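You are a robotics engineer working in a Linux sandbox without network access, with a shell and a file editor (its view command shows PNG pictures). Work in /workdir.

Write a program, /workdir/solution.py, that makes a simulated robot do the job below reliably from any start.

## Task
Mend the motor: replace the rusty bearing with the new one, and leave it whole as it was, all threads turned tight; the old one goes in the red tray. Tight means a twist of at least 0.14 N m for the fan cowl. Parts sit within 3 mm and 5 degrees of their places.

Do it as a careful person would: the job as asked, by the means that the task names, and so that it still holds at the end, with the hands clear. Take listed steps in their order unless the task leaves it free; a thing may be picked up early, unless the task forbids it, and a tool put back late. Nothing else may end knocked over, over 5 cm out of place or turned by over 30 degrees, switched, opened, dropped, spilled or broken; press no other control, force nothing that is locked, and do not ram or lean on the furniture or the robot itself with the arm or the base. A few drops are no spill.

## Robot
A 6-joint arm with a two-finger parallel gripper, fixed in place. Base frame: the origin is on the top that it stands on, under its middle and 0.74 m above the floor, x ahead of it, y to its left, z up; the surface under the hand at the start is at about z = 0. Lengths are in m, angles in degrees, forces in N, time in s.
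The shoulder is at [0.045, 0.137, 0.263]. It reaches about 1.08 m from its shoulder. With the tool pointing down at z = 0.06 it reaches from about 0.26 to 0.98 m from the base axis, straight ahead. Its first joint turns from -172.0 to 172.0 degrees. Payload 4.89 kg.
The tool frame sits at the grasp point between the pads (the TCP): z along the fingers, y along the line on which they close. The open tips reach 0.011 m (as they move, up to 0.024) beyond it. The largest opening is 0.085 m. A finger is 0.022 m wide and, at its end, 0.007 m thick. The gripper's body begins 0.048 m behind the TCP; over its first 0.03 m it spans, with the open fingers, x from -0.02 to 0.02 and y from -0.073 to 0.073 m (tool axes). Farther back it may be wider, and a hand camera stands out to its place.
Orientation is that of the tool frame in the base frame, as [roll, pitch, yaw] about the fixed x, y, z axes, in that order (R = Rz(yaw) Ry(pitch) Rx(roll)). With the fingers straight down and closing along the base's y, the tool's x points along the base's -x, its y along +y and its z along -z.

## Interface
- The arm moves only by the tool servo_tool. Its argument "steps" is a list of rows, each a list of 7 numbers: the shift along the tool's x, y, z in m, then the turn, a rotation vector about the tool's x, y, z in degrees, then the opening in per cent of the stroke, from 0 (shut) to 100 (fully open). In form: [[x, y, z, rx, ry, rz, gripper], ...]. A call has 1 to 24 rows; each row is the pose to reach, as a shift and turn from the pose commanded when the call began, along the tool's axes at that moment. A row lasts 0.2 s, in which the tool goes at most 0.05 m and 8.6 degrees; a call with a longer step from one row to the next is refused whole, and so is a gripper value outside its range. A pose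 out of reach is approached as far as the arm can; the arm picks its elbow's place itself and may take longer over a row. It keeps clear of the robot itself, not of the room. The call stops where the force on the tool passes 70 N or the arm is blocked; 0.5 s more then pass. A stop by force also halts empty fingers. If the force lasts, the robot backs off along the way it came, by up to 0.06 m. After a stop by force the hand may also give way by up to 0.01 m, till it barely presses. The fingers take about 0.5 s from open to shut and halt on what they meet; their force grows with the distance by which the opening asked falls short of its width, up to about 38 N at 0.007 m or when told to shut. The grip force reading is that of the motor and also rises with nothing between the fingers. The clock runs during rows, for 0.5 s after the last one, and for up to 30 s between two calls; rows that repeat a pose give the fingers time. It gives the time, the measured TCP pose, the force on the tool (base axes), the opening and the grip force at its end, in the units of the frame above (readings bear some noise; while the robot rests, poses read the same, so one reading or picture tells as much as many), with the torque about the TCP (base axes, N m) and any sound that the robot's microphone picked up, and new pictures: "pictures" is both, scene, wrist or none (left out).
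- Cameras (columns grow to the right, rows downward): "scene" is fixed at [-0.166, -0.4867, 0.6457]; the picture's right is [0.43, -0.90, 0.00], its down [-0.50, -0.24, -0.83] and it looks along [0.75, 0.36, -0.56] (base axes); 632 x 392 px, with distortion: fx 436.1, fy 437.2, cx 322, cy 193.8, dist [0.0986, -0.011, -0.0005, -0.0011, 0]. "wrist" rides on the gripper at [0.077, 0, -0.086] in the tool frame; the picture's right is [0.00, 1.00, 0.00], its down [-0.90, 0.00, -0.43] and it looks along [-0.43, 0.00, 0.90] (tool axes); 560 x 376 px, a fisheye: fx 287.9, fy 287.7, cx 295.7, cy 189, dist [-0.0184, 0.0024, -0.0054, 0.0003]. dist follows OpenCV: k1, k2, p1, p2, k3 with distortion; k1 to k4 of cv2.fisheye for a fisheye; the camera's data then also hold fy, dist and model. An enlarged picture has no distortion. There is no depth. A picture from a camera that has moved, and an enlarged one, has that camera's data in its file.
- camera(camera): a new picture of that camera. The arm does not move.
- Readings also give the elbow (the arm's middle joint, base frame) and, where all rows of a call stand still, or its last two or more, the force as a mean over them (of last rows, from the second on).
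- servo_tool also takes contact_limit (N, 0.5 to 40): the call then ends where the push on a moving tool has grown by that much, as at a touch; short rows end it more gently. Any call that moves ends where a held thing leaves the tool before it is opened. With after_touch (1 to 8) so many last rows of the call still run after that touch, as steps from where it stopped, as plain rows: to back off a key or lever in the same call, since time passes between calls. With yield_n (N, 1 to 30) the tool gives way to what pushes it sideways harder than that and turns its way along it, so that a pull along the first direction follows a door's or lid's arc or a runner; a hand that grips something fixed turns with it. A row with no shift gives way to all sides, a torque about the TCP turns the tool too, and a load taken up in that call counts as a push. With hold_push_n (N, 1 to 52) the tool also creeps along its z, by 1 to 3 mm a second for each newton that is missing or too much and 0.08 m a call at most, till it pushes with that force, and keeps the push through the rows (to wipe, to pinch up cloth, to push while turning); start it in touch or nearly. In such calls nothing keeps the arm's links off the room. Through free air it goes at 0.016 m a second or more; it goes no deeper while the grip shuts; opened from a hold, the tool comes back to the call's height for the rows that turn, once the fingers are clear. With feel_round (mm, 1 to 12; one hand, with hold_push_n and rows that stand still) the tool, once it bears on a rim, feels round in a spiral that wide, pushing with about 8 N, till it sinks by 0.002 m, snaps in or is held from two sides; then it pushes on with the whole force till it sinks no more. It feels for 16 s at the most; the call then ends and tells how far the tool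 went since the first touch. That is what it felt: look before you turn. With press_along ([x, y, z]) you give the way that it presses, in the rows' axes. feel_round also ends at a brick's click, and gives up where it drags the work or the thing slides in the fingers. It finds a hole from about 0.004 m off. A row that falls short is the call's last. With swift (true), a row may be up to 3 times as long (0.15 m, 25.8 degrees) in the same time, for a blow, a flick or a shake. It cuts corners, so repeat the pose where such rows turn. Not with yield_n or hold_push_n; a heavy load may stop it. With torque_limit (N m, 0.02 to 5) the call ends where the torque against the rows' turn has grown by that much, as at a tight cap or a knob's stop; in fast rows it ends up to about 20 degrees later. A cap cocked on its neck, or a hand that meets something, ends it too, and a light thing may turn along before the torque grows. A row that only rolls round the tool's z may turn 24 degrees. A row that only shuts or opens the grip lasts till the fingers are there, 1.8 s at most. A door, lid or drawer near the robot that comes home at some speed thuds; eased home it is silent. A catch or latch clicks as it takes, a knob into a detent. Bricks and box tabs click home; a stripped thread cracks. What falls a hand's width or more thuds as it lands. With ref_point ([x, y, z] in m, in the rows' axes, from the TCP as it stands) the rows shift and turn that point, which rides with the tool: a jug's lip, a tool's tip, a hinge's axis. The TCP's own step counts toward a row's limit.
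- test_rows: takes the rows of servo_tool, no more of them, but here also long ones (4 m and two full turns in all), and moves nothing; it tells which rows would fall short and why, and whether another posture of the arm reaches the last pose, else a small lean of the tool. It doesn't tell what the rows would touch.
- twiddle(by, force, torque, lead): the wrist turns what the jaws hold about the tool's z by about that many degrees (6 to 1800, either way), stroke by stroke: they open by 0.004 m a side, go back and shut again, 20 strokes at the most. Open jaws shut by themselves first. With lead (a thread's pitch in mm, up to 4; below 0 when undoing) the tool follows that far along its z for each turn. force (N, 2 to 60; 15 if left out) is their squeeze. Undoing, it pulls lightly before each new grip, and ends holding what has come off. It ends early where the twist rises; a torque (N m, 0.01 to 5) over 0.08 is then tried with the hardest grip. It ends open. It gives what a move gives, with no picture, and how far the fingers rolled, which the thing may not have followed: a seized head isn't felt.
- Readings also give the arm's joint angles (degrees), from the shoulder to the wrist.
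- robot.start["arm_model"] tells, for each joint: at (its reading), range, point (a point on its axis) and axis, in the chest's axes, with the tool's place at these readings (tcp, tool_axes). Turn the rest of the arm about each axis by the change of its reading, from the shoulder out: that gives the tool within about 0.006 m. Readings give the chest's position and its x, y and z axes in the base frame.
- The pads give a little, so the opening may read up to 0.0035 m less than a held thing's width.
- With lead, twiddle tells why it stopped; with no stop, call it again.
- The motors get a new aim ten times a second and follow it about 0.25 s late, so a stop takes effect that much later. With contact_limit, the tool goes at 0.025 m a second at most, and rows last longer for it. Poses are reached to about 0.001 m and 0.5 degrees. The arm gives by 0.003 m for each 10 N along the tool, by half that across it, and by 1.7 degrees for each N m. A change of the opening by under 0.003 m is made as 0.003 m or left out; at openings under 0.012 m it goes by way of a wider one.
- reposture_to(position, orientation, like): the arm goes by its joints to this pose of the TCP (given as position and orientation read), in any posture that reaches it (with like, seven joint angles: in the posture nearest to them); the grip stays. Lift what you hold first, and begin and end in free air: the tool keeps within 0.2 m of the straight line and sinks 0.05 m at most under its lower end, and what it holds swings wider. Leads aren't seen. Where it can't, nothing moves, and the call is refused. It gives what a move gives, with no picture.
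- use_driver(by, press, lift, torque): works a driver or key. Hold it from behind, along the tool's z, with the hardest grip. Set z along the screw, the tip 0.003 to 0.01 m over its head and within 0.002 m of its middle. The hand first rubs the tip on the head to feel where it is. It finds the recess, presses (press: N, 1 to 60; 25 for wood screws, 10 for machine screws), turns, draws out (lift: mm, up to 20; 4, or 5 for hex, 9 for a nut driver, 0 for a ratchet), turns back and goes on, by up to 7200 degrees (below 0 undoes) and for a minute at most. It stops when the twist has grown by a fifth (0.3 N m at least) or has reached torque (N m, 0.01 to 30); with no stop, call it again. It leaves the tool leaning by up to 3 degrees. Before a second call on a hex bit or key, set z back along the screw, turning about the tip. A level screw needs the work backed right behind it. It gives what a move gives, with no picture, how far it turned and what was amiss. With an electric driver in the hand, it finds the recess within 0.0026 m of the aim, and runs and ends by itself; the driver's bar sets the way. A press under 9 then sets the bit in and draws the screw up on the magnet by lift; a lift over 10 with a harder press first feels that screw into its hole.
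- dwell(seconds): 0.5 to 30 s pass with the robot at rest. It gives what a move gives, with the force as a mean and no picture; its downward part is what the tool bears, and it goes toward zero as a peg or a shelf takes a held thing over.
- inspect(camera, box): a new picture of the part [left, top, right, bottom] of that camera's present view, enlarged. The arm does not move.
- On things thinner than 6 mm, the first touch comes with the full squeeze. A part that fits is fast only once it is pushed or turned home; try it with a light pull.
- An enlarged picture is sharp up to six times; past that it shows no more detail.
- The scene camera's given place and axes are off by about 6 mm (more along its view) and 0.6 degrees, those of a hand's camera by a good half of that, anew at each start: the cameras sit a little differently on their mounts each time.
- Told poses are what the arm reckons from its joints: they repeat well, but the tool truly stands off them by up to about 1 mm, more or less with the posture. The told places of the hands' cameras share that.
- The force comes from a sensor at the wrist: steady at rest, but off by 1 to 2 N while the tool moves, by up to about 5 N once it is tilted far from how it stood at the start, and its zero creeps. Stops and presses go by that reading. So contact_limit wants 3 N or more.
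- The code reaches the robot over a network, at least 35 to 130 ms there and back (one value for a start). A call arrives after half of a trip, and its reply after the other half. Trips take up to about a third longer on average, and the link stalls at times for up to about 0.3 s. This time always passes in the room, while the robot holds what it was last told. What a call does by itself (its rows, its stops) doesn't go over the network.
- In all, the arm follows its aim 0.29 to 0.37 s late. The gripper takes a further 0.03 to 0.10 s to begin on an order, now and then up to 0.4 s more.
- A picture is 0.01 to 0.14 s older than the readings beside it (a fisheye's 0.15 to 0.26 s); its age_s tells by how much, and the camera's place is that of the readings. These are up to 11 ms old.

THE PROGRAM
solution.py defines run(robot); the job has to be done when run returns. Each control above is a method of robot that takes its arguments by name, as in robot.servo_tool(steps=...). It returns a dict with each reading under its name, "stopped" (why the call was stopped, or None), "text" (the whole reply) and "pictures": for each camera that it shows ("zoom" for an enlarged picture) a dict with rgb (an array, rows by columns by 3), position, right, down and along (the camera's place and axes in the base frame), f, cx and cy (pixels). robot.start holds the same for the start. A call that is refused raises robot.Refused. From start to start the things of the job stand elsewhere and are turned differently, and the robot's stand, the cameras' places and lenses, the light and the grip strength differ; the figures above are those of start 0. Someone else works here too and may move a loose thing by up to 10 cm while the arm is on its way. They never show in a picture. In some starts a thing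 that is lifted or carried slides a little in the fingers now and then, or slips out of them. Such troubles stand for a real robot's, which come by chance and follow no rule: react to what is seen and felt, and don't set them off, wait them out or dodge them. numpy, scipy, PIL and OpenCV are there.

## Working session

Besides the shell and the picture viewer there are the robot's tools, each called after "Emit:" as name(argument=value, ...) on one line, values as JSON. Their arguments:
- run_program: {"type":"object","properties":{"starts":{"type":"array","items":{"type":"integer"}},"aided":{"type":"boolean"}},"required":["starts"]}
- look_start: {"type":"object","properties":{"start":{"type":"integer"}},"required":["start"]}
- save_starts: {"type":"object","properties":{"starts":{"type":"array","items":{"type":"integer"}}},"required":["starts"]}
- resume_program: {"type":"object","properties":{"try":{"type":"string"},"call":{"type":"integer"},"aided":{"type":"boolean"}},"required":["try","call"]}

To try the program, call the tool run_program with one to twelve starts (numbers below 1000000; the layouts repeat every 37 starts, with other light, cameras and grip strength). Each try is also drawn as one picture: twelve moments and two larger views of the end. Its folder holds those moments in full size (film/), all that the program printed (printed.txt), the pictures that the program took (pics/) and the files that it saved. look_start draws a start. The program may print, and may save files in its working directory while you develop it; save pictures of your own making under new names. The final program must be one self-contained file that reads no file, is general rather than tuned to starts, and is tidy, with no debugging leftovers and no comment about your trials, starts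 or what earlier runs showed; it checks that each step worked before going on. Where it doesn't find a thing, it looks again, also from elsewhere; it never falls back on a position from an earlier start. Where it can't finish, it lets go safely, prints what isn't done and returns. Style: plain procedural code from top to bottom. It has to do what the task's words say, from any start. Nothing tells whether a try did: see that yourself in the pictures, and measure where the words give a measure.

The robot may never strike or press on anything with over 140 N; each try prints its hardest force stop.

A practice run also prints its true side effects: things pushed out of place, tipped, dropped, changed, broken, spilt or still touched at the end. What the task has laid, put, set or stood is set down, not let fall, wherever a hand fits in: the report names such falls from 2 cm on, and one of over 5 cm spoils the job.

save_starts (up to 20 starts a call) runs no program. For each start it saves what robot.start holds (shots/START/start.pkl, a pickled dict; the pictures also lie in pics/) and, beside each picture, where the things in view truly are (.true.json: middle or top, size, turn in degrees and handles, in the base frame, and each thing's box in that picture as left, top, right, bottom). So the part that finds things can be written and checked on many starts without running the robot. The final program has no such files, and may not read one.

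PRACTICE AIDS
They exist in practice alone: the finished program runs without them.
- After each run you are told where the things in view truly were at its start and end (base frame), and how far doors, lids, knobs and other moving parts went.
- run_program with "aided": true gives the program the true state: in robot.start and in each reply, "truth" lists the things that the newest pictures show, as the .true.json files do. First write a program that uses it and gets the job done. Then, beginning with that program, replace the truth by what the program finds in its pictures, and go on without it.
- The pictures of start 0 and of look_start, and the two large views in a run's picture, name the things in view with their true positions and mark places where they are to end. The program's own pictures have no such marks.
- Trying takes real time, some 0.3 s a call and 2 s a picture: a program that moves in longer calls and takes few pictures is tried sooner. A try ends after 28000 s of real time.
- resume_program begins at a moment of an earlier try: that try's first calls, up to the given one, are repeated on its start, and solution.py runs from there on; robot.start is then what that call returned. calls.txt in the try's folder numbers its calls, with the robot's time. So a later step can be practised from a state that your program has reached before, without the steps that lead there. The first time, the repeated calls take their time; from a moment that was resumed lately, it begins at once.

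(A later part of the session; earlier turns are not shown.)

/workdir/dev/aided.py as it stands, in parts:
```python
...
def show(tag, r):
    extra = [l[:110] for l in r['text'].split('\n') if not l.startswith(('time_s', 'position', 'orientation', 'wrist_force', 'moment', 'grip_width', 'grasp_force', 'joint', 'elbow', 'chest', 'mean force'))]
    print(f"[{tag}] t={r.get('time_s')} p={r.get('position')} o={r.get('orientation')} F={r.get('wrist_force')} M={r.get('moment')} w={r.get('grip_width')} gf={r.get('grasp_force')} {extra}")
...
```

Emit:
run_program(starts=[2,3,4,5,6,7,8,9,10,11,12,13], aided=true)

```text
start 2: the program ran to its end; ended at 980 s after 356 calls; force stops 0; side effects: none; picture: runs/019_start2/film.png
truly, at the start (base frame, m): new bearing middle [0.613, -0.275, 0.009], turned 21.0 degrees; motor fan middle [0.55, -0.115, 0.129], turned 0.0 degrees; fan cowl middle [0.55, -0.115, 0.116], turned 0.0 degrees; red tray top [0.31, -0.14, 0.004], turned 0.0 degrees; white spares tray middle [0.613, -0.275, 0.007], turned 21.0 degrees; red tray middle [0.31, -0.14, 0.015], turned 0.0 degrees
truly, at the end (base frame, m): new bearing middle [0.619, -0.273, 0.009], turned 20.0 degrees; rear end shield middle [0.473, -0.366, 0.012], turned -20.0 degrees; motor fan middle [0.753, -0.216, 0.007], turned 0.0 degrees; fan cowl middle [0.437, -0.316, 0.028], turned -9.0 degrees; rusty bearing middle [0.55, -0.115, 0.111], turned 0.0 degrees; red tray top [0.31, -0.14, 0.004], turned 0.0 degrees; white spares tray middle [0.624, -0.276, 0.007], turned 21.0 degrees; red tray middle [0.31, -0.14, 0.015], turned 0.0 degrees
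INJECT end shield park>free_spot>go_over
end shield: it slipped out of the fingers
end shield: it had to be stood up first
INJECT end shield park>set_down>go_over
end shield: it slipped out of the fingers
end shield: it is not between the fingers
end shield: it is not between the fingers
end shield: the fingers do not go down round it
end shield: the fingers do not go down round it
end shield: it is not between the fingers
Stopped: end shield: it is not between the fingers. Not done: park the end shield, scrap the rusty bearing, refit the new bearing, refit the end shield, refit the fan, refit the fan cowl

start 3: the program ran to its end; ended at 670 s after 298 calls; force stops 0; side effects: none; picture: runs/019_start3/film.png
truly, at the start (base frame, m): new bearing middle [0.564, -0.345, 0.009], turned -28.0 degrees; motor fan middle [0.45, -0.215, 0.129], turned 0.0 degrees; fan cowl middle [0.45, -0.215, 0.116], turned 0.0 degrees; red tray top [0.21, -0.24, 0.004], turned 0.0 degrees; white spares tray middle [0.564, -0.345, 0.007], turned -28.0 degrees; leaflet middle [0.409, 0.007, 0.133], turned 4.0 degrees
truly, at the end (base frame, m): motor fan middle [0.45, -0.215, 0.129], turned 0.0 degrees; fan cowl middle [0.45, -0.215, 0.116], turned -2.0 degrees; rusty bearing middle [0.207, -0.253, 0.009], turned 26.0 degrees; red tray top [0.206, -0.265, 0.004], turned -10.0 degrees; leaflet middle [0.414, -0.044, 0.133], turned 22.0 degrees; white spares tray middle [0.564, -0.345, 0.007], turned -28.0 degrees; red tray middle [0.206, -0.265, 0.015], turned -10.0 degrees
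INJECT fan take>rise
fan: it slipped out of the fingers
The motor is mended and the rusty bearing lies in the red tray.

start 4: the program ran to its end; ended at 985 s after 218 calls; force stops 0; side effects: none; picture: runs/019_start4/film.png
truly, at the start (base frame, m): new bearing middle [0.329, -0.385, 0.008], turned 111.0 degrees; motor fan middle [0.266, -0.601, 0.129], turned 90.0 degrees; fan cowl middle [0.266, -0.601, 0.116], turned 90.0 degrees; red tray top [0.291, -0.841, 0.004], turned 90.0 degrees; white spares tray middle [0.329, -0.385, 0.007], turned 111.0 degrees; leaflet middle [-0.044, -0.599, 0.133], turned 87.0 degrees
truly, at the end (base frame, m): new bearing middle [0.329, -0.385, 0.008], turned 111.0 degrees; rear end shield middle [0.266, -0.601, 0.108], turned 90.0 degrees; motor fan middle [0.266, -0.601, 0.129], turned 90.0 degrees; fan cowl middle [0.577, -0.724, 0.028], turned -141.0 degrees; red tray top [0.291, -0.841, 0.004], turned 90.0 degrees; red tray middle [0.291, -0.841, 0.015], turned 90.0 degrees
INJECT fan cowl park>set_down>go_over
fan cowl: it slipped out of the fingers
Stopped: the arm cannot go where it has to. Not done: park the fan cowl, park the fan, park the end shield, scrap the rusty bearing, refit the new bearing, refit the end shield, refit the fan, refit the fan cowl

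start 5: the program ran to its end; ended at 2032 s after 666 calls; force stops 0; side effects: rm old was dropped, not set down; picture: runs/019_start5/film.png
truly, at the start (base frame, m): new bearing middle [0.725, -0.275, 0.009], turned 36.0 degrees; motor fan middle [0.5, -0.215, 0.129], turned 0.0 degrees; fan cowl middle [0.5, -0.215, 0.116], turned 0.0 degrees; red tray top [0.26, -0.24, 0.004], turned 0.0 degrees
truly, at the end (base frame, m): new bearing middle [0.725, -0.275, 0.009], turned 36.0 degrees; rear end shield middle [0.617, -0.411, 0.012], turned 0.0 degrees; motor fan middle [0.449, -0.439, 0.007], turned -162.0 degrees; fan cowl middle [0.356, -0.387, 0.028], turned -15.0 degrees; rusty bearing middle [0.218, -0.261, 0.009], turned 10.0 degrees; red tray top [0.259, -0.241, 0.004], turned 0.0 degrees; red tray middle [0.259, -0.241, 0.015], turned 0.0 degrees; leaflet middle [0.463, 0.034, 0.133], turned -4.0 degrees
fan: it slipped out of the fingers
INJECT fan stand_up>set_down>go_over
fan: it slipped out of the fingers
INJECT fan set_down>go_over>rise
fan: it slipped out of the fingers
INJECT fan stand_up>set_down>go_over
fan: it slipped out of the fingers
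rusty bearing: it slipped out of the fingers
rusty bearing: the fingers do not go down round it
rusty bearing: the fingers do not go down round it
rusty bearing: the fingers do not go down round it
rusty bearing: the fingers do not go down round it
rusty bearing: the fingers do not go down round it
rusty bearing: the fingers do not go down round it
rusty bearing: the fingers do not go down round it
Stopped: rusty bearing: the fingers do not go down round it. Not done: scrap the rusty bearing, refit the new bearing, refit the end shield, refit the fan, refit the fan cowl

start 6: the program ran to its end; ended at 417 s after 172 calls; force stops 0; side effects: none; picture: runs/019_start6/film.png
truly, at the start (base frame, m): new bearing middle [0.407, -0.625, 0.009], turned -58.0 degrees; motor fan middle [0.343, -0.435, 0.129], turned -45.0 degrees; fan cowl middle [0.343, -0.435, 0.116], turned -45.0 degrees; red tray top [0.156, -0.283, 0.004], turned -45.0 degrees; red tray middle [0.156, -0.283, 0.015], turned -45.0 degrees; white spares tray middle [0.407, -0.625, 0.007], turned -58.0 degrees; leaflet middle [0.537, -0.251, 0.133], turned -46.0 degrees
truly, at the end (base frame, m): new bearing middle [0.407, -0.625, 0.009], turned -58.0 degrees; rear end shield middle [0.156, -0.567, 0.012], turned -45.0 degrees; motor fan middle [0.268, -0.659, 0.007], turned -45.0 degrees; fan cowl middle [0.112, -0.472, 0.028], turned -47.0 degrees; rusty bearing middle [0.102, -0.279, 0.009], turned 175.0 degrees; red tray top [0.155, -0.283, 0.004], turned -45.0 degrees; red tray middle [0.155, -0.283, 0.015], turned -45.0 degrees; leaflet middle [0.537, -0.251, 0.133], turned -46.0 degrees
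rusty bearing: it slipped out of the fingers
rusty bearing: the fingers do not go down round it
rusty bearing: the fingers do not go down round it
Stopped: the arm cannot go where it has to. Not done: scrap the rusty bearing, refit the new bearing, refit the end shield, refit the fan, refit the fan cowl

start 7: the program ran to its end; ended at 727 s after 307 calls; force stops 0; side effects: rm old was dropped, not set down; picture: runs/019_start7/film.png
truly, at the start (base frame, m): new bearing middle [0.268, -0.371, 0.008], turned 73.0 degrees; motor fan middle [0.165, -0.6, 0.129], turned 90.0 degrees; fan cowl middle [0.165, -0.6, 0.116], turned 90.0 degrees; red tray top [0.19, -0.84, 0.004], turned 90.0 degrees; leaflet middle [-0.068, -0.476, 0.133], turned 73.0 degrees
truly, at the end (base frame, m): new bearing middle [0.268, -0.371, 0.008], turned 73.0 degrees; rear end shield middle [0.361, -0.492, 0.011], turned 90.0 degrees; motor fan middle [0.392, -0.645, 0.007], turned 90.0 degrees; fan cowl middle [0.345, -0.741, 0.028], turned -88.0 degrees; rusty bearing middle [0.16, -0.682, 0.004], turned 80.0 degrees; red tray top [0.19, -0.84, 0.004], turned 90.0 degrees; red tray middle [0.19, -0.84, 0.015], turned 90.0 degrees; leaflet middle [-0.068, -0.476, 0.133], turned 73.0 degrees; white spares tray middle [0.268, -0.371, 0.007], turned 73.0 degrees
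INJECT fan cowl park>set_down>go_over
fan cowl: it slipped out of the fingers
INJECT rusty bearing find_tray>viewpoints>go_over
rusty bearing: it slipped out of the fingers
rusty bearing: the fingers do not go down round it
rusty bearing: the fingers do not go down round it
rusty bearing: the fingers do not go down round it
rusty bearing: the fingers do not go down round it
rusty bearing: the fingers do not go down round it
rusty bearing: the fingers do not go down round it
rusty bearing: the fingers do not go down round it
Stopped: rusty bearing: the fingers do not go down round it. Not done: scrap the rusty bearing, refit the new bearing, refit the end shield, refit the fan, refit the fan cowl

start 8: the program ran to its end; ended at 3012 s after 976 calls; force stops 0; side effects: none; picture: runs/019_start8/film.png
truly, at the start (base frame, m): new bearing middle [0.616, -0.207, 0.009], turned -9.0 degrees; motor fan middle [0.45, -0.215, 0.129], turned 0.0 degrees; fan cowl middle [0.45, -0.215, 0.116], turned 0.0 degrees; red tray top [0.21, -0.24, 0.004], turned 0.0 degrees; leaflet middle [0.465, 0.039, 0.133], turned -3.0 degrees; red tray middle [0.21, -0.24, 0.015], turned 0.0 degrees; white spares tray middle [0.616, -0.207, 0.007], turned -9.0 degrees
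truly, at the end (base frame, m): rear end shield middle [0.45, -0.215, 0.108], turned -2.0 degrees; motor fan middle [0.45, -0.215, 0.129], turned 0.0 degrees; fan cowl middle [0.59, -0.34, 0.028], turned -17.0 degrees; rusty bearing middle [0.204, -0.247, 0.009], turned 23.0 degrees; red tray top [0.21, -0.24, 0.004], turned 0.0 degrees; white spares tray middle [0.616, -0.207, 0.007], turned -9.0 degrees; leaflet middle [0.465, 0.039, 0.133], turned -3.0 degrees; red tray middle [0.21, -0.24, 0.015], turned 0.0 degrees
INJECT end shield park>set_down>go_over
end shield: it slipped out of the fingers
INJECT end shield refit>put_on_shaft>go_over
end shield: it slipped out of the fingers
INJECT fan cowl take>rise
fan cowl: it slipped out of the fingers
fan cowl: it had to be stood up first
fan cowl: it had to be stood up first
fan cowl: it had to be stood up first
fan cowl: it had to be stood up first
fan cowl: it had to be stood up first
fan cowl: it had to be stood up first
fan cowl: it had to be stood up first
Stopped: fan cowl: it had to be stood up first. Not done: refit the fan cowl

start 9: the program ran to its end; ended at 1339 s after 511 calls; force stops 0; side effects: none; picture: runs/019_start9/film.png
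truly, at the start (base frame, m): new bearing middle [0.77, -0.136, 0.009], turned -22.0 degrees; motor fan middle [0.6, -0.165, 0.129], turned 0.0 degrees; fan cowl middle [0.6, -0.165, 0.116], turned 0.0 degrees; red tray top [0.36, -0.19, 0.004], turned 0.0 degrees; leaflet middle [0.534, 0.099, 0.133], turned -4.0 degrees; red tray middle [0.36, -0.19, 0.015], turned 0.0 degrees
truly, at the end (base frame, m): motor fan middle [0.6, -0.165, 0.129], turned -2.0 degrees; fan cowl middle [0.6, -0.165, 0.116], turned -2.0 degrees; rusty bearing middle [0.36, -0.188, 0.009], turned -2.0 degrees; red tray top [0.36, -0.19, 0.004], turned 0.0 degrees; leaflet middle [0.534, 0.099, 0.133], turned -4.0 degrees; white spares tray middle [0.77, -0.136, 0.007], turned -22.0 degrees; red tray middle [0.36, -0.19, 0.015], turned 0.0 degrees
INJECT fan park>set_down>go_over
fan: it slipped out of the fingers
fan: it had to be stood up first
INJECT fan park>set_down>go_over
fan: it slipped out of the fingers
INJECT fan take>rise
fan: it slipped out of the fingers
rusty bearing: it slipped out of the fingers
The motor is mended and the rusty bearing lies in the red tray.

start 10: the program ran to its end; ended at 1734 s after 571 calls; force stops 0; side effects: none; picture: runs/019_start10/film.png
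truly, at the start (base frame, m): new bearing middle [0.773, -0.119, 0.009], turned 12.0 degrees; motor fan middle [0.6, -0.165, 0.129], turned 0.0 degrees; fan cowl middle [0.6, -0.165, 0.116], turned 0.0 degrees; red tray top [0.36, -0.19, 0.004], turned 0.0 degrees; leaflet middle [0.535, 0.067, 0.133], turned 2.0 degrees
truly, at the end (base frame, m): 
INJECT fan cowl park>free_spot>go_over
fan cowl: it slipped out of the fingers
INJECT fan cowl park>set_down>go_over
fan cowl: it slipped out of the fingers
fan cowl: it had to be stood up first
INJECT fan cowl stand_up>set_down>go_over
fan cowl: it slipped out of the fingers
fan cowl: it had to be stood up first
end shield: it slipped out of the fingers
end shield: it is not between the fingers
end shield: it is not between the fingers
end shield: it is not between the fingers
end shield: the fingers do not go down round it
end shield: it is not between the fingers
end shield: it is not between the fingers
end shield: it is not between the fingers
Stopped: end shield: it is not between the fingers. Not done: park the end shield, scrap the rusty bearing, refit the new bearing, refit the end shield, refit the fan, refit the fan cowl

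start 11: the program ran to its end; ended at 573 s after 162 calls; force stops 0; side effects: none; picture: runs/019_start11/film.png
truly, at the start (base frame, m): new bearing middle [0.396, -0.328, 0.009], turned -166.0 degrees; motor fan middle [0.55, -0.285, 0.129], turned -180.0 degrees; fan cowl middle [0.55, -0.285, 0.116], turned -180.0 degrees; red tray top [0.79, -0.26, 0.004], turned -180.0 degrees; white spares tray middle [0.396, -0.328, 0.007], turned -166.0 degrees; leaflet middle [0.577, -0.519, 0.133], turned 179.0 degrees
truly, at the end (base frame, m): new bearing middle [0.396, -0.328, 0.009], turned -166.0 degrees; motor fan middle [0.55, -0.285, 0.129], turned -180.0 degrees; fan cowl middle [0.55, -0.285, 0.119], turned -171.0 degrees; red tray top [0.79, -0.26, 0.004], turned -180.0 degrees; white spares tray middle [0.396, -0.328, 0.007], turned -166.0 degrees; leaflet middle [0.577, -0.519, 0.133], turned 179.0 degrees; red tray middle [0.79, -0.26, 0.015], turned -180.0 degrees
INJECT fan cowl take>rise
fan cowl: it slipped out of the fingers
fan cowl: it does not come off its thread
fan cowl: it does not come off its thread
fan cowl: it does not come off its thread
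fan cowl: it does not come off its thread
fan cowl: it does not come off its thread
fan cowl: it does not come off its thread
fan cowl: it does not come off its thread
Stopped: fan cowl: it does not come off its thread. Not done: park the fan cowl, park the fan, park the end shield, scrap the rusty bearing, refit the new bearing, refit the end shield, refit the fan, refit the fan cowl

start 12: the program ran to its end; ended at 729 s after 331 calls; force stops 0; side effects: none; picture: runs/019_start12/film.png
truly, at the start (base frame, m): new bearing middle [0.718, -0.225, 0.009], turned -12.0 degrees; motor fan middle [0.55, -0.115, 0.129], turned 0.0 degrees; fan cowl middle [0.55, -0.115, 0.116], turned 0.0 degrees; red tray top [0.31, -0.14, 0.004], turned 0.0 degrees; leaflet middle [0.598, 0.111, 0.133], turned 19.0 degrees; red tray middle [0.31, -0.14, 0.015], turned 0.0 degrees
truly, at the end (base frame, m): motor fan middle [0.55, -0.115, 0.129], turned -1.0 degrees; fan cowl middle [0.55, -0.115, 0.116], turned 1.0 degrees; rusty bearing middle [0.307, -0.141, 0.009], turned -1.0 degrees; red tray top [0.31, -0.14, 0.004], turned 0.0 degrees; leaflet middle [0.598, 0.111, 0.133], turned 19.0 degrees; white spares tray middle [0.719, -0.225, 0.007], turned -12.0 degrees; red tray middle [0.31, -0.14, 0.015], turned 0.0 degrees
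INJECT end shield park>set_down>go_over
end shield: it slipped out of the fingers
INJECT new bearing take>rise
new bearing: it slipped out of the fingers
INJECT new bearing take>rise
new bearing: it slipped out of the fingers
The motor is mended and the rusty bearing lies in the red tray.

start 13: the program ran to its end; ended at 704 s after 313 calls; force stops 0; side effects: none; picture: runs/019_start13/film.png
truly, at the start (base frame, m): new bearing middle [0.692, -0.305, 0.009], turned 17.0 degrees; motor fan middle [0.5, -0.215, 0.129], turned 0.0 degrees; fan cowl middle [0.5, -0.215, 0.116], turned 0.0 degrees; red tray top [0.26, -0.24, 0.004], turned 0.0 degrees; red tray middle [0.26, -0.24, 0.015], turned 0.0 degrees
truly, at the end (base frame, m): motor fan middle [0.5, -0.215, 0.129], turned 0.0 degrees; fan cowl middle [0.5, -0.215, 0.116], turned 4.0 degrees; rusty bearing middle [0.257, -0.242, 0.009], turned -24.0 degrees; red tray top [0.26, -0.24, 0.004], turned 0.0 degrees; white spares tray middle [0.692, -0.305, 0.007], turned 17.0 degrees; leaflet middle [0.553, 0.084, 0.133], turned -13.0 degrees; red tray middle [0.26, -0.24, 0.015], turned 0.0 degrees
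INJECT fan cowl take>rise
fan cowl: it slipped out of the fingers
INJECT fan cowl take>rise
fan cowl: it slipped out of the fingers
The motor is mended and the rusty bearing lies in the red tray.
```

```bash
cd /workdir; show(){ awk -v pat="$2" 'BEGIN{f=0} $0~pat{f=1} f' runs/019_start$1/log.txt | grep -v "turn_round\|wrist_picture$\|camera$\|inspect$" | cut -c1-${4:-215} | sed -n "$3"; }; echo == 2; grep -n PRINT runs/019_start2/log.txt; show 2 "INJECT end shield park>set" 1,70p
```

```text
== 2
144:PRINT INJECT end shield park>free_spot>go_over
147:PRINT end shield: it slipped out of the fingers
342:PRINT end shield: it had to be stood up first
369:PRINT INJECT end shield park>set_down>go_over
371:PRINT end shield: it slipped out of the fingers
389:PRINT end shield: it is not between the fingers
410:PRINT end shield: it is not between the fingers
429:PRINT end shield: the fingers do not go down round it
450:PRINT end shield: the fingers do not go down round it
470:PRINT end shield: it is not between the fingers
477:PRINT Stopped: end shield: it is not between the fingers. Not done: park the end shield, scrap the rusty bearing, refit the new bearing, refit the end shield, refit the fan, refit the fan cowl
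PRINT INJECT end shield park>set_down>go_over
271 park>set_down>go_over t=790.6 p=[0.5214, -0.387, 0.2104] o=[-180.0, 0.1, -84.2] F=[0.2, 0.8, 0.0] Mz=-0.01 w=0.0 j6=-148.7 
PRINT end shield: it slipped out of the fingers
272 relax t=791.9 p=[0.5214, -0.387, 0.2104] o=[-180.0, 0.1, -84.2] F=[-0.1, 0.7, 0.0] Mz=0.0 w=0.0 j6=-148.7 
273 relax>open_to t=793.5 p=[0.5214, -0.387, 0.2103] o=[-180.0, 0.1, -84.2] F=[0.3, 0.5, -0.1] Mz=0.01 w=0.0147 j6=-148.7 
274 take>open_to t=795.4 p=[0.5214, -0.3871, 0.2103] o=[-180.0, 0.1, -84.2] F=[0.1, 0.7, 0.1] Mz=0.01 w=0.0851 j6=-148.7 
275 search_bench>viewpoints>go_over t=796.7 p=[0.5214, -0.387, 0.2103] o=[-180.0, 0.1, -84.2] F=[0.3, 0.4, -0.2] Mz=0.0 w=0.0851 j6=-148.7 
      face end shield [ 0.4816 -0.3785  0.0424] share 0.68 tilt 13.9 OK
278 search_bench>look_around>go_over t=798.6 p=[0.4818, -0.3787, 0.2098] o=[-179.9, 0.1, -85.6] F=[0.2, -0.2, -0.1] Mz=0.01 w=0.0851 j6=-150.0 
279 search_bench>look_around>go_over t=804.1 p=[0.4818, -0.3787, 0.1021] o=[-179.9, 0.1, -85.6] F=[0.0, 0.4, 0.2] Mz=0.01 w=0.0851 j6=-150.0 
      face end shield [ 0.4753 -0.3782  0.0309] share 0.67 tilt 2.5 OK
281 take>grasp>open_to t=805.7 p=[0.4818, -0.3787, 0.1021] o=[-179.9, 0.1, -85.6] F=[0.2, 0.3, 0.1] Mz=0.0 w=0.0752 j6=-150.0 
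282 take>grasp>go_over t=807.1 p=[0.4761, -0.3782, 0.1018] o=[-179.9, 0.1, -86.1] F=[0.4, 0.0, 0.3] Mz=0.01 w=0.0752 j6=-150.0 
283 take>grasp>go_over t=809.2 p=[0.476, -0.3781, 0.076] o=[-179.9, 0.1, -86.1] F=[0.0, 0.7, 0.3] Mz=0.01 w=0.0752 j6=-150.0 
284 take>grasp>lower t=812.8 p=[0.4762, -0.3783, 0.0305] o=[-179.9, 0.1, -86.1] F=[0.1, 0.2, 0.7] Mz=0.01 w=0.0752 j6=-150.0 
      face end shield [ 0.4749 -0.3713  0.0301] share 0.6 tilt 4.3 OK
PRINT end shield: it is not between the fingers
286 relax t=814.2 p=[0.4762, -0.3784, 0.0306] o=[-179.9, 0.1, -86.1] F=[-0.3, 0.1, 0.8] Mz=0.01 w=0.0752 j6=-150.0 
287 relax>open_to t=815.7 p=[0.4762, -0.3784, 0.0306] o=[-179.9, 0.1, -86.1] F=[-0.2, 0.0, 0.6] Mz=0.01 w=0.0851 j6=-150.0 
288 relax>rise t=820.5 p=[0.4762, -0.3778, 0.21] o=[-179.9, 0.1, -86.1] F=[0.1, 0.3, -0.2] Mz=0.0 w=0.0851 j6=-150.0 
289 take>open_to t=821.8 p=[0.4762, -0.3779, 0.21] o=[-179.9, 0.1, -86.1] F=[0.3, -0.1, -0.5] Mz=0.0 w=0.0851 j6=-150.0 
290 search_bench>viewpoints>go_over t=823.1 p=[0.4752, -0.3787, 0.2099] o=[-179.9, 0.1, -86.1] F=[0.1, 0.3, -0.3] Mz=0.0 w=0.0851 j6=-150.1 
      face end shield [ 0.4747 -0.3773  0.0408] share 0.63 tilt 14.2 OK
293 search_bench>look_around>go_over t=824.8 p=[0.4747, -0.378, 0.2101] o=[-179.9, 0.1, -86.1] F=[0.2, 0.2, -0.2] Mz=0.0 w=0.0851 j6=-150.1 
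294 search_bench>look_around>go_over t=830.4 p=[0.4744, -0.3777, 0.1005] o=[-179.9, 0.1, -86.1] F=[0.1, 0.0, 0.3] Mz=0.0 w=0.0851 j6=-150.1 
      face end shield [ 0.4739 -0.3785  0.0311] share 0.66 tilt 2.2 OK
296 take>grasp>open_to t=832.0 p=[0.4744, -0.3777, 0.1005] o=[-179.9, 0.1, -86.1] F=[0.2, 0.1, 0.3] Mz=0.01 w=0.0752 j6=-150.1 
297 grasp>go_over>rise t=834.3 p=[0.4744, -0.3772, 0.2091] o=[-179.9, 0.1, -86.1] F=[0.0, 0.0, -0.1] Mz=-0.01 w=0.0752 j6=-150.1 
298 take>grasp>go_over t=839.5 p=[0.4739, -0.378, 0.2095] o=[179.9, 0.0, 100.5] F=[0.2, 0.4, -0.4] Mz=0.0 w=0.0752 j6=23.2 
299 take>grasp>go_over t=844.2 p=[0.4742, -0.3784, 0.2099] o=[180.0, 0.1, -41.2] F=[0.3, 0.0, -0.4] Mz=0.0 w=0.0752 j6=164.9 
300 take>grasp>go_over t=850.7 p=[0.4744, -0.3792, 0.0761] o=[180.0, 0.1, -41.2] F=[0.2, 0.4, -0.1] Mz=0.01 w=0.0752 j6=164.9 
301 take>grasp>lower t=854.2 p=[0.4745, -0.3792, 0.0307] o=[180.0, 0.1, -41.2] F=[-0.2, 0.3, 0.2] Mz=0.01 w=0.0752 j6=164.9 
      face end shield [ 0.4748 -0.374   0.0295] share 0 tilt 0.8 NONE
PRINT end shield: it is not between the fingers
303 relax t=855.6 p=[0.4746, -0.3792, 0.0308] o=[180.0, 0.1, -41.2] F=[-0.1, 0.1, 0.5] Mz=0.01 w=0.0752 j6=164.9 
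304 relax>open_to t=857.2 p=[0.4746, -0.3792, 0.0308] o=[180.0, 0.1, -41.2] F=[-0.2, 0.1, 0.4] Mz=0.02 w=0.0851 j6=164.9 
305 relax>rise t=861.9 p=[0.4746, -0.3791, 0.2094] o=[180.0, 0.1, -41.2] F=[0.0, 0.1, -0.7] Mz=0.0 w=0.0851 j6=164.9 
306 take>open_to t=863.2 p=[0.4746, -0.3791, 0.2094] o=[180.0, 0.1, -41.2] F=[0.0, -0.3, -0.8] Mz=0.0 w=0.0851 j6=164.9 
307 search_bench>viewpoints>go_over t=868.4 p=[0.4745, -0.3788, 0.2094] o=[179.9, 0.1, 131.8] F=[-0.1, -0.1, -0.3] Mz=-0.02 w=0.0851 j6=-8.1 
308 search_bench>viewpoints>go_over t=873.1 p=[0.4743, -0.3786, 0.2094] o=[-179.9, 0.2, -86.3] F=[0.4, -0.2, 0.3] Mz=0.0 w=0.0851 j6=-150.0 
      face end shield [ 0.4746 -0.3761  0.0375] share 0.63 tilt 12.5 OK
311 search_bench>look_around>go_over t=874.8 p=[0.4748, -0.3763, 0.2097] o=[-179.9, 0.2, -86.3] F=[0.3, -0.2, 0.0] Mz=-0.01 w=0.0851 j6=-149.8 
312 search_bench>look_around>go_over t=880.5 p=[0.4746, -0.3764, 0.0972] o=[-179.9, 0.2, -86.4] F=[0.1, 0.2, 0.0] Mz=0.02 w=0.0851 j6=-149.8 
      face end shield [ 0.4741 -0.3786  0.0309] share 0.67 tilt 2.6 OK
314 take>grasp>open_to t=882.1 p=[0.4746, -0.3764, 0.0972] o=[-179.6, -0.1, -86.3] F=[0.3, 0.0, 0.1] Mz=0.01 w=0.0752 j6=-149.9 
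315 grasp>go_over>rise t=884.5 p=[0.4742, -0.3759, 0.2095] o=[-179.6, -0.1, -86.3] F=[0.3, 0.1, -0.5] Mz=-0.01 w=0.0752 j6=-149.9 
316 take>grasp>go_over t=886.8 p=[0.4744, -0.3793, 0.2095] o=[-179.8, 0.1, -131.3] F=[0.0, 0.4, 0.1] Mz=0.0 w=0.0752 j6=-105.1 
317 take>grasp>go_over t=893.3 p=[0.4745, -0.3797, 0.076] o=[-179.8, 0.1, -131.2] F=[0.4, 0.2, 0.3] Mz=0.0 w=0.0752 j6=-105.1 
318 take>grasp>lower t=894.7 p=[0.4743, -0.3796, 0.0698] o=[-179.9, 0.2, -131.2] F=[-0.1, -0.1, 1.0] Mz=-0.01 w=0.0752 j6=-105.1 stopped in row 4: the force on the tool changed by as much as was asked; the commanded
PRINT end shield: the fingers do not go down round it
319 relax t=896.0 p=[0.4744, -0.3796, 0.07] o=[-179.9, 0.2, -131.2] F=[0.1, -0.3, 0.8] Mz=-0.01 w=0.0752 j6=-105.1 
320 relax>open_to t=897.5 p=[0.4744, -0.3796, 0.07] o=[-179.9, 0.2, -131.2] F=[0.0, -0.3, -0.3] Mz=-0.01 w=0.0851 j6=-105.1 
321 relax>rise t=901.7 p=[0.4743, -0.3796, 0.2096] o=[-179.9, 0.2, -131.2] F=[0.5, 0.0, -0.4] Mz=-0.01 w=0.0851 j6=-105.2 
322 take>open_to t=903.0 p=[0.4743, -0.3796, 0.2096] o=[-179.9, 0.2, -131.2] F=[0.5, 0.0, -0.4] Mz=-0.02 w=0.0851 j6=-105.2 
323 search_bench>viewpoints>go_over t=905.3 p=[0.4741, -0.3782, 0.2094] o=[-179.9, 0.2, -86.5] F=[0.3, -0.1, -0.1] Mz=-0.01 w=0.0851 j6=-149.8 
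      face end shield [ 0.4745 -0.3769  0.0389] share 0.65 tilt 13.0 OK
326 search_bench>look_around>go_over t=907.1 p=[0.4741, -0.3768, 0.2093] o=[-179.9, 0.2, -86.5] F=[0.7, -0.1, -0.1] Mz=0.0 w=0.0851 j6=-149.7 
327 search_bench>look_around>go_over t=912.7 p=[0.4743, -0.3771, 0.0989] o=[-179.9, 0.2, -86.5] F=[0.3, -0.1, 0.4] Mz=0.01 w=0.0851 j6=-149.7 
      face end shield [ 0.4738 -0.3787  0.0314] share 0.69 tilt 2.1 OK
329 take>grasp>open_to t=914.3 p=[0.4743, -0.3771, 0.0989] o=[-179.9, 0.2, -86.0] F=[0.2, -0.1, 0.2] Mz=0.01 w=0.0752 j6=-150.2 
330 grasp>go_over>rise t=916.7 p=[0.4742, -0.377, 0.2103] o=[-179.9, 0.2, -86.0] F=[0.3, 0.3, -0.3] Mz=-0.01 w=0.0752 j6=-150.2 
331 take>grasp>go_over t=921.8 p=[0.4738, -0.3782, 0.2093] o=[179.9, 0.2, 98.8] F=[0.2, 0.0, -0.2] Mz=-0.01 w=0.0752 j6=24.9 
332 take>grasp>go_over t=925.3 p=[0.474, -0.3789, 0.2101] o=[-180.0, -0.1, 3.6] F=[0.2, 0.2, 0.0] Mz=-0.01 w=0.0752 j6=120.0 
333 take>grasp>go_over t=931.8 p=[0.4748, -0.379, 0.0767] o=[-180.0, -0.1, 3.6] F=[0.4, 0.3, 0.5] Mz=0.01 w=0.0752 j6=120.0 
334 take>grasp>lower t=935.0 p=[0.4746, -0.3793, 0.0365] o=[-179.8, -0.1, 3.6] F=[0.2, 0.3, 1.4] Mz=0.0 w=0.0752 j6=120.0 stopped in row 13: the force on the tool changed by as much as was asked; the commanded pose 
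      true rear end shield [0.473, -0.366, 0.012] tilt 180
      true fan cowl [0.437, -0.317, 0.028] tilt 0
PRINT end shield: the fingers do not go down round it
335 relax t=936.3 p=[0.4746, -0.3792, 0.0366] o=[-179.9, -0.1, 3.6] F=[0.1, 0.3, 0.7] Mz=-0.01 w=0.0752 j6=120.1 
336 relax>open_to t=937.8 p=[0.4753, -0.38, 0.0368] o=[-179.9, -0.1, 3.6] F=[-0.2, 0.2, 0.3] Mz=-0.01 w=0.0851 j6=120.1 
```

```bash
cd /workdir; cat > dev/show.sh <<'E'
#!/bin/bash
# show.sh run pattern range width
awk -v pat="$2" 'BEGIN{f=0} $0~pat{f=1} f' /workdir/runs/$1/log.txt | grep -v "turn_round\|wrist_picture$\|camera$\|inspect$" | sed -e 's/ Mz=[^ ]*//' -e 's/the force on the tool changed by as much.*/TOUCH/' | cut -c1-${4:-200} | sed -n "$3"
E
chmod +x dev/show.sh; echo == 10; dev/show.sh 019_start10 "PRINT end shield: it slipped" 1,400p | grep "face\|true\|PRINT" | head -24; echo == 4; dev/show.sh 019_start4 "INJECT" 1,400p 260 | grep -v "examine>go_over\|go_over>rise" | tail -32; echo == 11; dev/show.sh 019_start11 "unscrew" 1,40p 330
```

```text
== 10
PRINT end shield: it slipped out of the fingers
      face end shield [ 0.6806 -0.3582  0.0389] share 0.58 tilt 14.2 OK
      face end shield [ 0.677  -0.3619  0.0323] share 0.75 tilt 4.2 OK
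      face end shield [ 0.6778 -0.3567  0.0326] share 0.51 tilt 3.5 NONE
PRINT end shield: it is not between the fingers
      face end shield [ 0.676  -0.3589  0.0369] share 0.56 tilt 12.5 OK
      face end shield [ 0.6763 -0.3621  0.0319] share 0.71 tilt 4.1 OK
      face end shield [ 0.6777 -0.3554  0.0295] share 0.46 tilt 3.3 NONE
PRINT end shield: it is not between the fingers
      face end shield [ 0.6762 -0.3588  0.0366] share 0.57 tilt 13.0 OK
      face end shield [ 0.6763 -0.3614  0.0304] share 0.72 tilt 3.0 OK
      face end shield [ 0.6733 -0.3549  0.0304] share 0.51 tilt 4.3 NONE
PRINT end shield: it is not between the fingers
      face end shield [ 0.6763 -0.3597  0.0405] share 0.67 tilt 14.8 OK
      face end shield [ 0.6764 -0.3621  0.0324] share 0.74 tilt 4.2 OK
      true rear end shield [0.675, -0.349, 0.012] tilt 180
PRINT end shield: the fingers do not go down round it
      face end shield [ 0.676  -0.3588  0.0376] share 0.63 tilt 14.1 OK
      face end shield [ 0.6766 -0.3614  0.0311] share 0.74 tilt 3.5 OK
      face end shield [ 0.6796 -0.3552  0.0303] share 0.48 tilt 1.8 NONE
PRINT end shield: it is not between the fingers
      face end shield [ 0.6761 -0.3598  0.0406] share 0.68 tilt 15.4 OK
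      face end shield [ 0.6765 -0.3622  0.0331] share 0.74 tilt 4.5 OK
      face end shield [ 0.6795 -0.356   0.0328] share 0.43 tilt 3.3 NONE
== 4
PRINT INJECT fan cowl park>set_down>go_over
48 park>set_down>go_over t=154.7 p=[0.4717, -0.6648, 0.2098] o=[179.9, 0.0, 7.9] F=[-0.7, -0.1, -0.5] w=0.0 j6=104.0 
      true fan cowl [0.577, -0.724, 0.028] tilt 90
PRINT fan cowl: it slipped out of the fingers
49 relax t=156.0 p=[0.4717, -0.6648, 0.2098] o=[179.9, 0.0, 7.9] F=[-0.3, 0.0, -0.5] w=0.0 j6=104.0 
50 relax>open_to t=157.4 p=[0.4717, -0.6648, 0.2098] o=[179.9, 0.0, 7.9] F=[-0.5, 0.2, -0.8] w=0.0148 j6=104.0 
51 relax>rise t=158.7 p=[0.4717, -0.6648, 0.2098] o=[179.9, 0.0, 7.9] F=[-0.7, 0.1, -0.7] w=0.0148 j6=104.0 
52 take>open_to t=160.4 p=[0.4717, -0.6648, 0.2098] o=[179.9, 0.0, 7.9] F=[-0.3, 0.0, -0.7] w=0.0852 j6=104.0 
53 search_bench>viewpoints>go_over t=161.7 p=[0.4718, -0.6648, 0.2098] o=[179.9, 0.0, 7.4] F=[-0.5, 0.2, -0.4] w=0.0852 j6=104.5 
      face fan cowl [ 0.2801 -0.5973  0.0469] share 0 tilt 1.6 NONE
      face fan cowl [ 0.0215 -0.4658  0.0566] share 0 tilt 4.4 NONE
      face fan cowl [ 0.2657 -0.6037  0.0765] share 0 tilt 7.2 NONE
      face fan cowl [ 0.018  -0.4731  0.0421] share 0.59 tilt 6.1 NONE
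       changed_places [] -> [array([ 0.2662, -0.6008,  0.138 ]), array([ 0.5692, -0.7208,  0.025 ]), array([ 0.6112, -0.7508,  0.025 ]), array([ 0.2122, -0.5768,  0.025 ]), array([ 0.2722, -0.6608,  0.025 ]), array([ 0.3142, -0.5678,  0.025 ]), array([ 0.5182,
       examine ['fan cowl', array([ 0.2662, -0.6008,  0.138 ])] -> (0, None)
       examine ['fan cowl', array([ 0.5692, -0.7208,  0.025 ])] -> (np.float64(0.7083333333333334), Pose(top=array([ 0.592 , -0.7489,  0.0276]), normal=array([ 0.6014, -0.7989,  0.0094])))
       examine ['fan cowl', array([ 0.6112, -0.7508,  0.025 ])] -> (np.float64(0.4652777777777778), Pose(top=array([ 0.6245, -0.7819,  0.04  ]), normal=array([ 0.5745, -0.8182, -0.0223])))
       examine ['fan cowl', array([ 0.2122, -0.5768,  0.025 ])] -> (0, None)
       examine ['fan cowl', array([ 0.2722, -0.6608,  0.025 ])] -> (0, None)
       examine ['fan cowl', array([ 0.3142, -0.5678,  0.025 ])] -> (np.int64(0), Pose(top=array([ 0.2901, -0.5921,  0.0037]), normal=array([ 0.0214, -0.0272, -0.9994])))
       examine ['fan cowl', array([ 0.5182, -0.7208,  0.025 ])] -> (np.float64(0.5208333333333334), Pose(top=array([ 0.5954, -0.7456,  0.0327]), normal=array([ 0.6894, -0.7238,  0.0288])))
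       examine ['fan cowl', array([ 0.5722, -0.6698,  0.025 ])] -> (np.float64(0.7430555555555556), Pose(top=array([ 0.5908, -0.7482,  0.0315]), normal=array([ 0.5956, -0.8032,  0.014 ])))
       turning_place [] -> (array([ 0.4212, -0.5808]), array([0.9659, 0.2588]))
215 stand_up>grasp>open_to t=979.5 p=[0.2666, -0.6008, 0.3593] o=[179.9, -0.2, -23.0] F=[0.1, -0.1, 0.8] w=0.0813 j6=119.7 
216 stand_up>grasp>go_over t=981.9 p=[0.5377, -0.7093, 0.3602] o=[179.7, -0.3, -49.4] F=[0.3, -0.2, 0.9] w=0.0813 j6=164.4 out of reach, approached as far as the arm can: row 8 (row 8: joint 3 at its end (1 is at the shoulder); short by 0.004 m and 0.0 
217 let_go_safely>relax t=983.2 p=[0.5372, -0.7092, 0.3595] o=[179.8, -0.2, -49.4] F=[-0.1, -0.4, 0.5] w=0.0813 j6=164.3 
218 let_go_safely>relax>open_to t=984.7 p=[0.5372, -0.7092, 0.3595] o=[179.8, -0.2, -49.4] F=[0.1, -0.5, 0.6] w=0.0852 j6=164.3 
PRINT Stopped: the arm cannot go where it has to. Not done: park the fan cowl, park the fan, park the end shield, scrap the rusty bearing, refit the new bearing, refit the end shield, refit the fan, refit the fan cowl
motor [ 0.2662 -0.6008] err [ 0.0023  0.0005 -0.0045]
== 11
39 take>unscrew t=140.3 p=[0.5495, -0.2846, 0.1363] o=[-180.0, 0.4, -74.6] F=[-0.2, 0.0, -0.2] w=0.0561 j6=-149.3 fingers rolled: -730.0 | strokes: 5 | stopped: it has come off its thread and is still held
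      true fan cowl [0.55, -0.285, 0.124] tilt 0
PRINT INJECT fan cowl take>rise
42 take>rise t=145.6 p=[0.5492, -0.2841, 0.179] o=[-180.0, 0.4, -74.6] F=[0.0, -0.7, -0.4] w=0.0 j6=-149.3 
      true fan cowl [0.55, -0.285, 0.119] tilt 0
PRINT fan cowl: it slipped out of the fingers
43 relax t=147.0 p=[0.5492, -0.2841, 0.179] o=[-180.0, 0.4, -74.6] F=[0.4, -0.4, -0.2] w=0.0 j6=-149.3 
44 relax>open_to t=148.5 p=[0.5492, -0.2841, 0.179] o=[-180.0, 0.4, -74.6] F=[0.3, -0.1, -0.3] w=0.0147 j6=-149.3 
45 relax>rise t=150.4 p=[0.5492, -0.2843, 0.2103] o=[-180.0, 0.4, -74.6] F=[0.5, -0.6, 0.3] w=0.0147 j6=-149.3 
46 take>open_to t=152.1 p=[0.5492, -0.2843, 0.2101] o=[-180.0, 0.4, -74.6] F=[0.5, -0.1, 0.1] w=0.0849 j6=-149.3 
47 take>look_on_motor>go_over t=157.2 p=[0.5494, -0.2848, 0.2102] o=[-180.0, 0.1, 111.7] F=[0.2, -0.3, 0.0] w=0.0849 j6=24.4 
48 take>look_on_motor>go_over t=158.7 p=[0.5496, -0.2849, 0.2103] o=[-180.0, 0.1, 96.0] F=[-0.2, 0.3, 0.5] w=0.0849 j6=40.2 
49 take>look_on_motor>go_over t=160.1 p=[0.5494, -0.2848, 0.2041] o=[-180.0, 0.1, 96.0] F=[0.4, -0.4, 0.7] w=0.0849 j6=40.1 
      face fan cowl [ 0.5493 -0.2846  0.1465] share 0.88 tilt 1.2 OK
51 take>grasp>open_to t=161.6 p=[0.5494, -0.2848, 0.2041] o=[-180.0, 0.1, 96.0] F=[0.7, -0.3, 0.7] w=0.0807 j6=40.1 
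52 take>grasp>go_over t=162.9 p=[0.5494, -0.2848, 0.2041] o=[-180.0, 0.1, 96.0] F=[0.2, -0.4, 0.6] w=0.0807 j6=40.1 
53 take>grasp>go_over t=165.1 p=[0.5497, -0.285, 0.1758] o=[-180.0, 0.1, 96.0] F=[0.9, -0.3, 0.0] w=0.0807 j6=40.1 
54 take>grasp>lower t=168.6 p=[0.5494, -0.285, 0.1305] o=[-180.0, 0.1, 96.0] F=[0.4, -0.2, 0.5] w=0.0807 j6=40.1 
      face fan cowl [ 0.5503 -0.2847  0.1469] share 0.86 tilt 0.9 OK
56 take>grasp>open_to t=170.2 p=[0.5494, -0.285, 0.1308] o=[-180.0, 0.1, 96.0] F=[0.2, -0.5, 1.1] w=0.0561 j6=40.1 
57 take>unscrew t=183.2 p=[0.5502, -0.2853, 0.1312] o=[-179.8, 0.4, 104.3] F=[0.8, -0.2, 0.6] w=0.0696 j6=32.0 fingers rolled: -6.0 | strokes: 2 | stopped: the twist at the wrist rose to the torque asked for
58 take>unscrew t=195.9 p=[0.5495, -0.2856, 0.1316] o=[-179.8, 0.7, 113.2] F=[0.3, -0.3, 0.5] w=0.0696 j6=23.1 fingers rolled: -6.0 | strokes: 2 | stopped: the twist at the wrist rose to the torque asked for
59 take>unscrew t=208.7 p=[0.5501, -0.2856, 0.1323] o=[-179.8, 1.1, 122.7] F=[0.8, -0.3, 0.6] w=0.0696 j6=13.5 fingers rolled: -6.0 | strokes: 2 | stopped: the twist at the wrist rose to the torque asked for
PRINT fan cowl: it does not come off its thread
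60 relax t=210.2 p=[0.5502, -0.2856, 0.1326] o=[-179.9, 1.1, 122.8] F=[0.2, -0.4, 0.9] w=0.0561 j6=13.5 
61 relax>open_to t=211.7 p=[0.5502, -0.2856, 0.1326] o=[-179.9, 1.1, 122.4] F=[0.4, -0.5, 0.3] w=0.0717 j6=13.8 
62 relax>rise t=214.4 p=[0.5497, -0.2854, 0.2099] o=[-179.9, 1.1, 122.4] F=[0.9, -0.5, 0.0] w=0.0717 j6=13.8 
63 take>open_to t=215.9 p=[0.5497, -0.2854, 0.2099] o=[-179.9, 1.1, 122.4] F=[0.6, -0.7, -0.3] w=0.0852 j6=13.8 
64 take>look_on_motor>go_over t=217.8 p=[0.5491, -0.2847, 0.2102] o=[179.9, 0.1, 95.8] F=[0.5, -0.1, -0.1] w=0.0852 j6=40.3 
65 take>look_on_motor>go_over t=219.2 p=[0.5493, -0.2848, 0.204] o=[179.9, 0.1, 95.8] F=[0.5, -0.2, 0.1] w=0.0852 j6=40.3 
      face fan cowl [ 0.5495 -0.2846  0.1464] share 0.89 tilt 1.3 OK
67 take>grasp>open_to t=220.7 p=[0.5493, -0.2848, 0.204] o=[179.9, 0.1, 95.8] F=[0.8, -0.2, 0.5] w=0.0813 j6=40.3 
68 take>grasp>go_over t=222.0 p=[0.5493, -0.2848, 0.204] o=[179.9, 0.1, 95.8] F=[0.7, -0.2, 1.2] w=0.0813 j6=40.3 
69 take>grasp>go_over t=224.2 p=[0.5488, -0.2844, 0.1756] o=[179.9, 0.1, 95.8] F=[0.7, -0.3, 0.9] w=0.0813 j6=40.3 
70 take>grasp>lower t=227.8 p=[0.5491, -0.2845, 0.1301] o=[179.9, 0.1, 95.8] F=[0.4, -0.6, 0.9] w=0.0813 j6=40.3 
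      face fan cowl [ 0.5503 -0.2846  0.1466] share 0.88 tilt 0.8 OK
72 take>grasp>open_to t=229.6 p=[0.5494, -0.2846, 0.1305] o=[179.9, 0.0, 95.8] F=[0.3, 0.0, 1.6] w=0.0561 j6=40.3 
73 take>unscrew t=242.2 p=[0.5491, -0.2851, 0.1309] o=[-179.9, 0.2, 103.8] F=[0.4, -0.1, 0.6] w=0.0696 j6=32.3 fingers rolled: -6.0 | strokes: 2 | stopped: the twist at the wrist rose to the torque asked for
74 take>unscrew t=254.9 p=[0.5495, -0.286, 0.1313] o=[-179.8, 0.5, 111.1] F=[0.5, -0.8, 1.0] w=0.0696 j6=25.1 fingers rolled: -1.0 | strokes: 2 | stopped: the twist at the wrist rose to the torque asked for
75 take>unscrew t=267.9 p=[0.5501, -0.2858, 0.1322] o=[-179.9, 0.8, 121.3] F=[0.4, -0.4, 0.3] w=0.0696 j6=14.9 fingers rolled: -6.0 | strokes: 2 | stopped: the twist at the wrist rose to the torque asked for
```

```bash
cd /workdir; echo == 8; dev/show.sh 019_start8 "INJECT fan cowl" 1,2000p 260 | grep "PRINT\|examine \[\|turning\|true fan cowl\|set_down>lower" | head -50
```

```text
== 8
PRINT INJECT fan cowl take>rise
      true fan cowl [0.275, -0.361, 0.028] tilt 90
PRINT fan cowl: it slipped out of the fingers
       examine ['fan cowl', array([ 0.4511, -0.2143,  0.138 ])] -> (np.int64(0), Pose(top=array([ 0.4503, -0.1991,  0.0584]), normal=array([-0.0083, -0.0133, -0.9999])))
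       examine ['fan cowl', array([ 0.2861, -0.3553,  0.025 ])] -> (np.float64(0.7314814814814815), Pose(top=array([ 0.2511, -0.3496,  0.0274]), normal=array([-0.9194,  0.3934, -0.0019])))
       turning_place [] -> (array([ 0.4561, -0.3643]), array([-0.5  , -0.866]))
      true fan cowl [0.276, -0.361, 0.03] tilt 90
      true fan cowl [0.276, -0.361, 0.033] tilt 90
      true fan cowl [0.275, -0.36, 0.206] tilt 90
      true fan cowl [0.398, -0.364, 0.206] tilt 90
      true fan cowl [0.457, -0.363, 0.206] tilt 90
      true fan cowl [0.457, -0.362, 0.208] tilt 42
      true fan cowl [0.457, -0.36, 0.068] tilt 42
400 stand_up>set_down>lower t=985.0 p=[0.4561, -0.3639, 0.0415] o=[180.0, 48.0, -120.0] F=[-0.4, -1.2, 2.0] w=0.0556 j6=-143.6 stopped in row 17: TOUCH
      true fan cowl [0.457, -0.361, 0.04] tilt 42
      true fan cowl [0.472, -0.335, 0.028] tilt 90
PRINT fan cowl: it had to be stood up first
       examine ['fan cowl', array([ 0.4511, -0.2143,  0.138 ])] -> (np.int64(0), Pose(top=array([ 0.4509, -0.1991,  0.0585]), normal=array([ 0.0055, -0.0117, -0.9999])))
       examine ['fan cowl', array([ 0.4751, -0.3283,  0.025 ])] -> (np.float64(0.7430555555555556), Pose(top=array([ 0.489 , -0.3102,  0.0257]), normal=array([0.5025, 0.8645, 0.0065])))
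       turning_place [] -> (array([ 0.3461, -0.3793]), array([-0.7071, -0.7071]))
      true fan cowl [0.474, -0.335, 0.028] tilt 90
      true fan cowl [0.474, -0.335, 0.031] tilt 90
      true fan cowl [0.474, -0.335, 0.034] tilt 90
      true fan cowl [0.473, -0.335, 0.208] tilt 90
      true fan cowl [0.345, -0.38, 0.208] tilt 90
      true fan cowl [0.346, -0.378, 0.208] tilt 42
      true fan cowl [0.346, -0.378, 0.068] tilt 42
496 stand_up>set_down>lower t=1337.4 p=[0.3451, -0.3791, 0.0414] o=[-179.9, 47.8, -135.1] F=[-0.4, -0.9, 2.3] w=0.0556 j6=-143.4 stopped in row 17: TOUCH
      true fan cowl [0.346, -0.378, 0.04] tilt 42
      true fan cowl [0.365, -0.362, 0.028] tilt 90
PRINT fan cowl: it had to be stood up first
       examine ['fan cowl', array([ 0.4511, -0.2143,  0.138 ])] -> (0, None)
       examine ['fan cowl', array([ 0.3731, -0.3553,  0.025 ])] -> (np.float64(0.7361111111111112), Pose(top=array([ 0.3885, -0.343 ,  0.0272]), normal=array([ 0.7255,  0.6882, -0.002 ])))
       turning_place [] -> (array([ 0.5111, -0.3693]), array([-0.2588, -0.9659]))
      true fan cowl [0.367, -0.363, 0.028] tilt 90
      true fan cowl [0.367, -0.363, 0.031] tilt 90
      true fan cowl [0.367, -0.363, 0.034] tilt 90
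      true fan cowl [0.367, -0.363, 0.207] tilt 90
      true fan cowl [0.51, -0.37, 0.206] tilt 90
      true fan cowl [0.511, -0.367, 0.207] tilt 42
      true fan cowl [0.512, -0.366, 0.067] tilt 42
591 stand_up>set_down>lower t=1662.0 p=[0.512, -0.3684, 0.0427] o=[-179.6, 47.8, -104.7] F=[-0.3, -2.2, 1.7] w=0.0556 j6=-150.5 stopped in row 16: TOUCH
      true fan cowl [0.512, -0.366, 0.04] tilt 42
      true fan cowl [0.516, -0.347, 0.028] tilt 90
PRINT fan cowl: it had to be stood up first
       examine ['fan cowl', array([ 0.4511, -0.2143,  0.138 ])] -> (0, None)
       examine ['fan cowl', array([ 0.5171, -0.3433,  0.025 ])] -> (np.float64(0.7708333333333334), Pose(top=array([ 0.525 , -0.3196,  0.0266]), normal=array([0.2279, 0.9737, 0.0021])))
       turning_place [] -> (array([ 0.3961, -0.3693]), array([-0.7071, -0.7071]))
      true fan cowl [0.517, -0.347, 0.031] tilt 90
      true fan cowl [0.517, -0.347, 0.034] tilt 90
```

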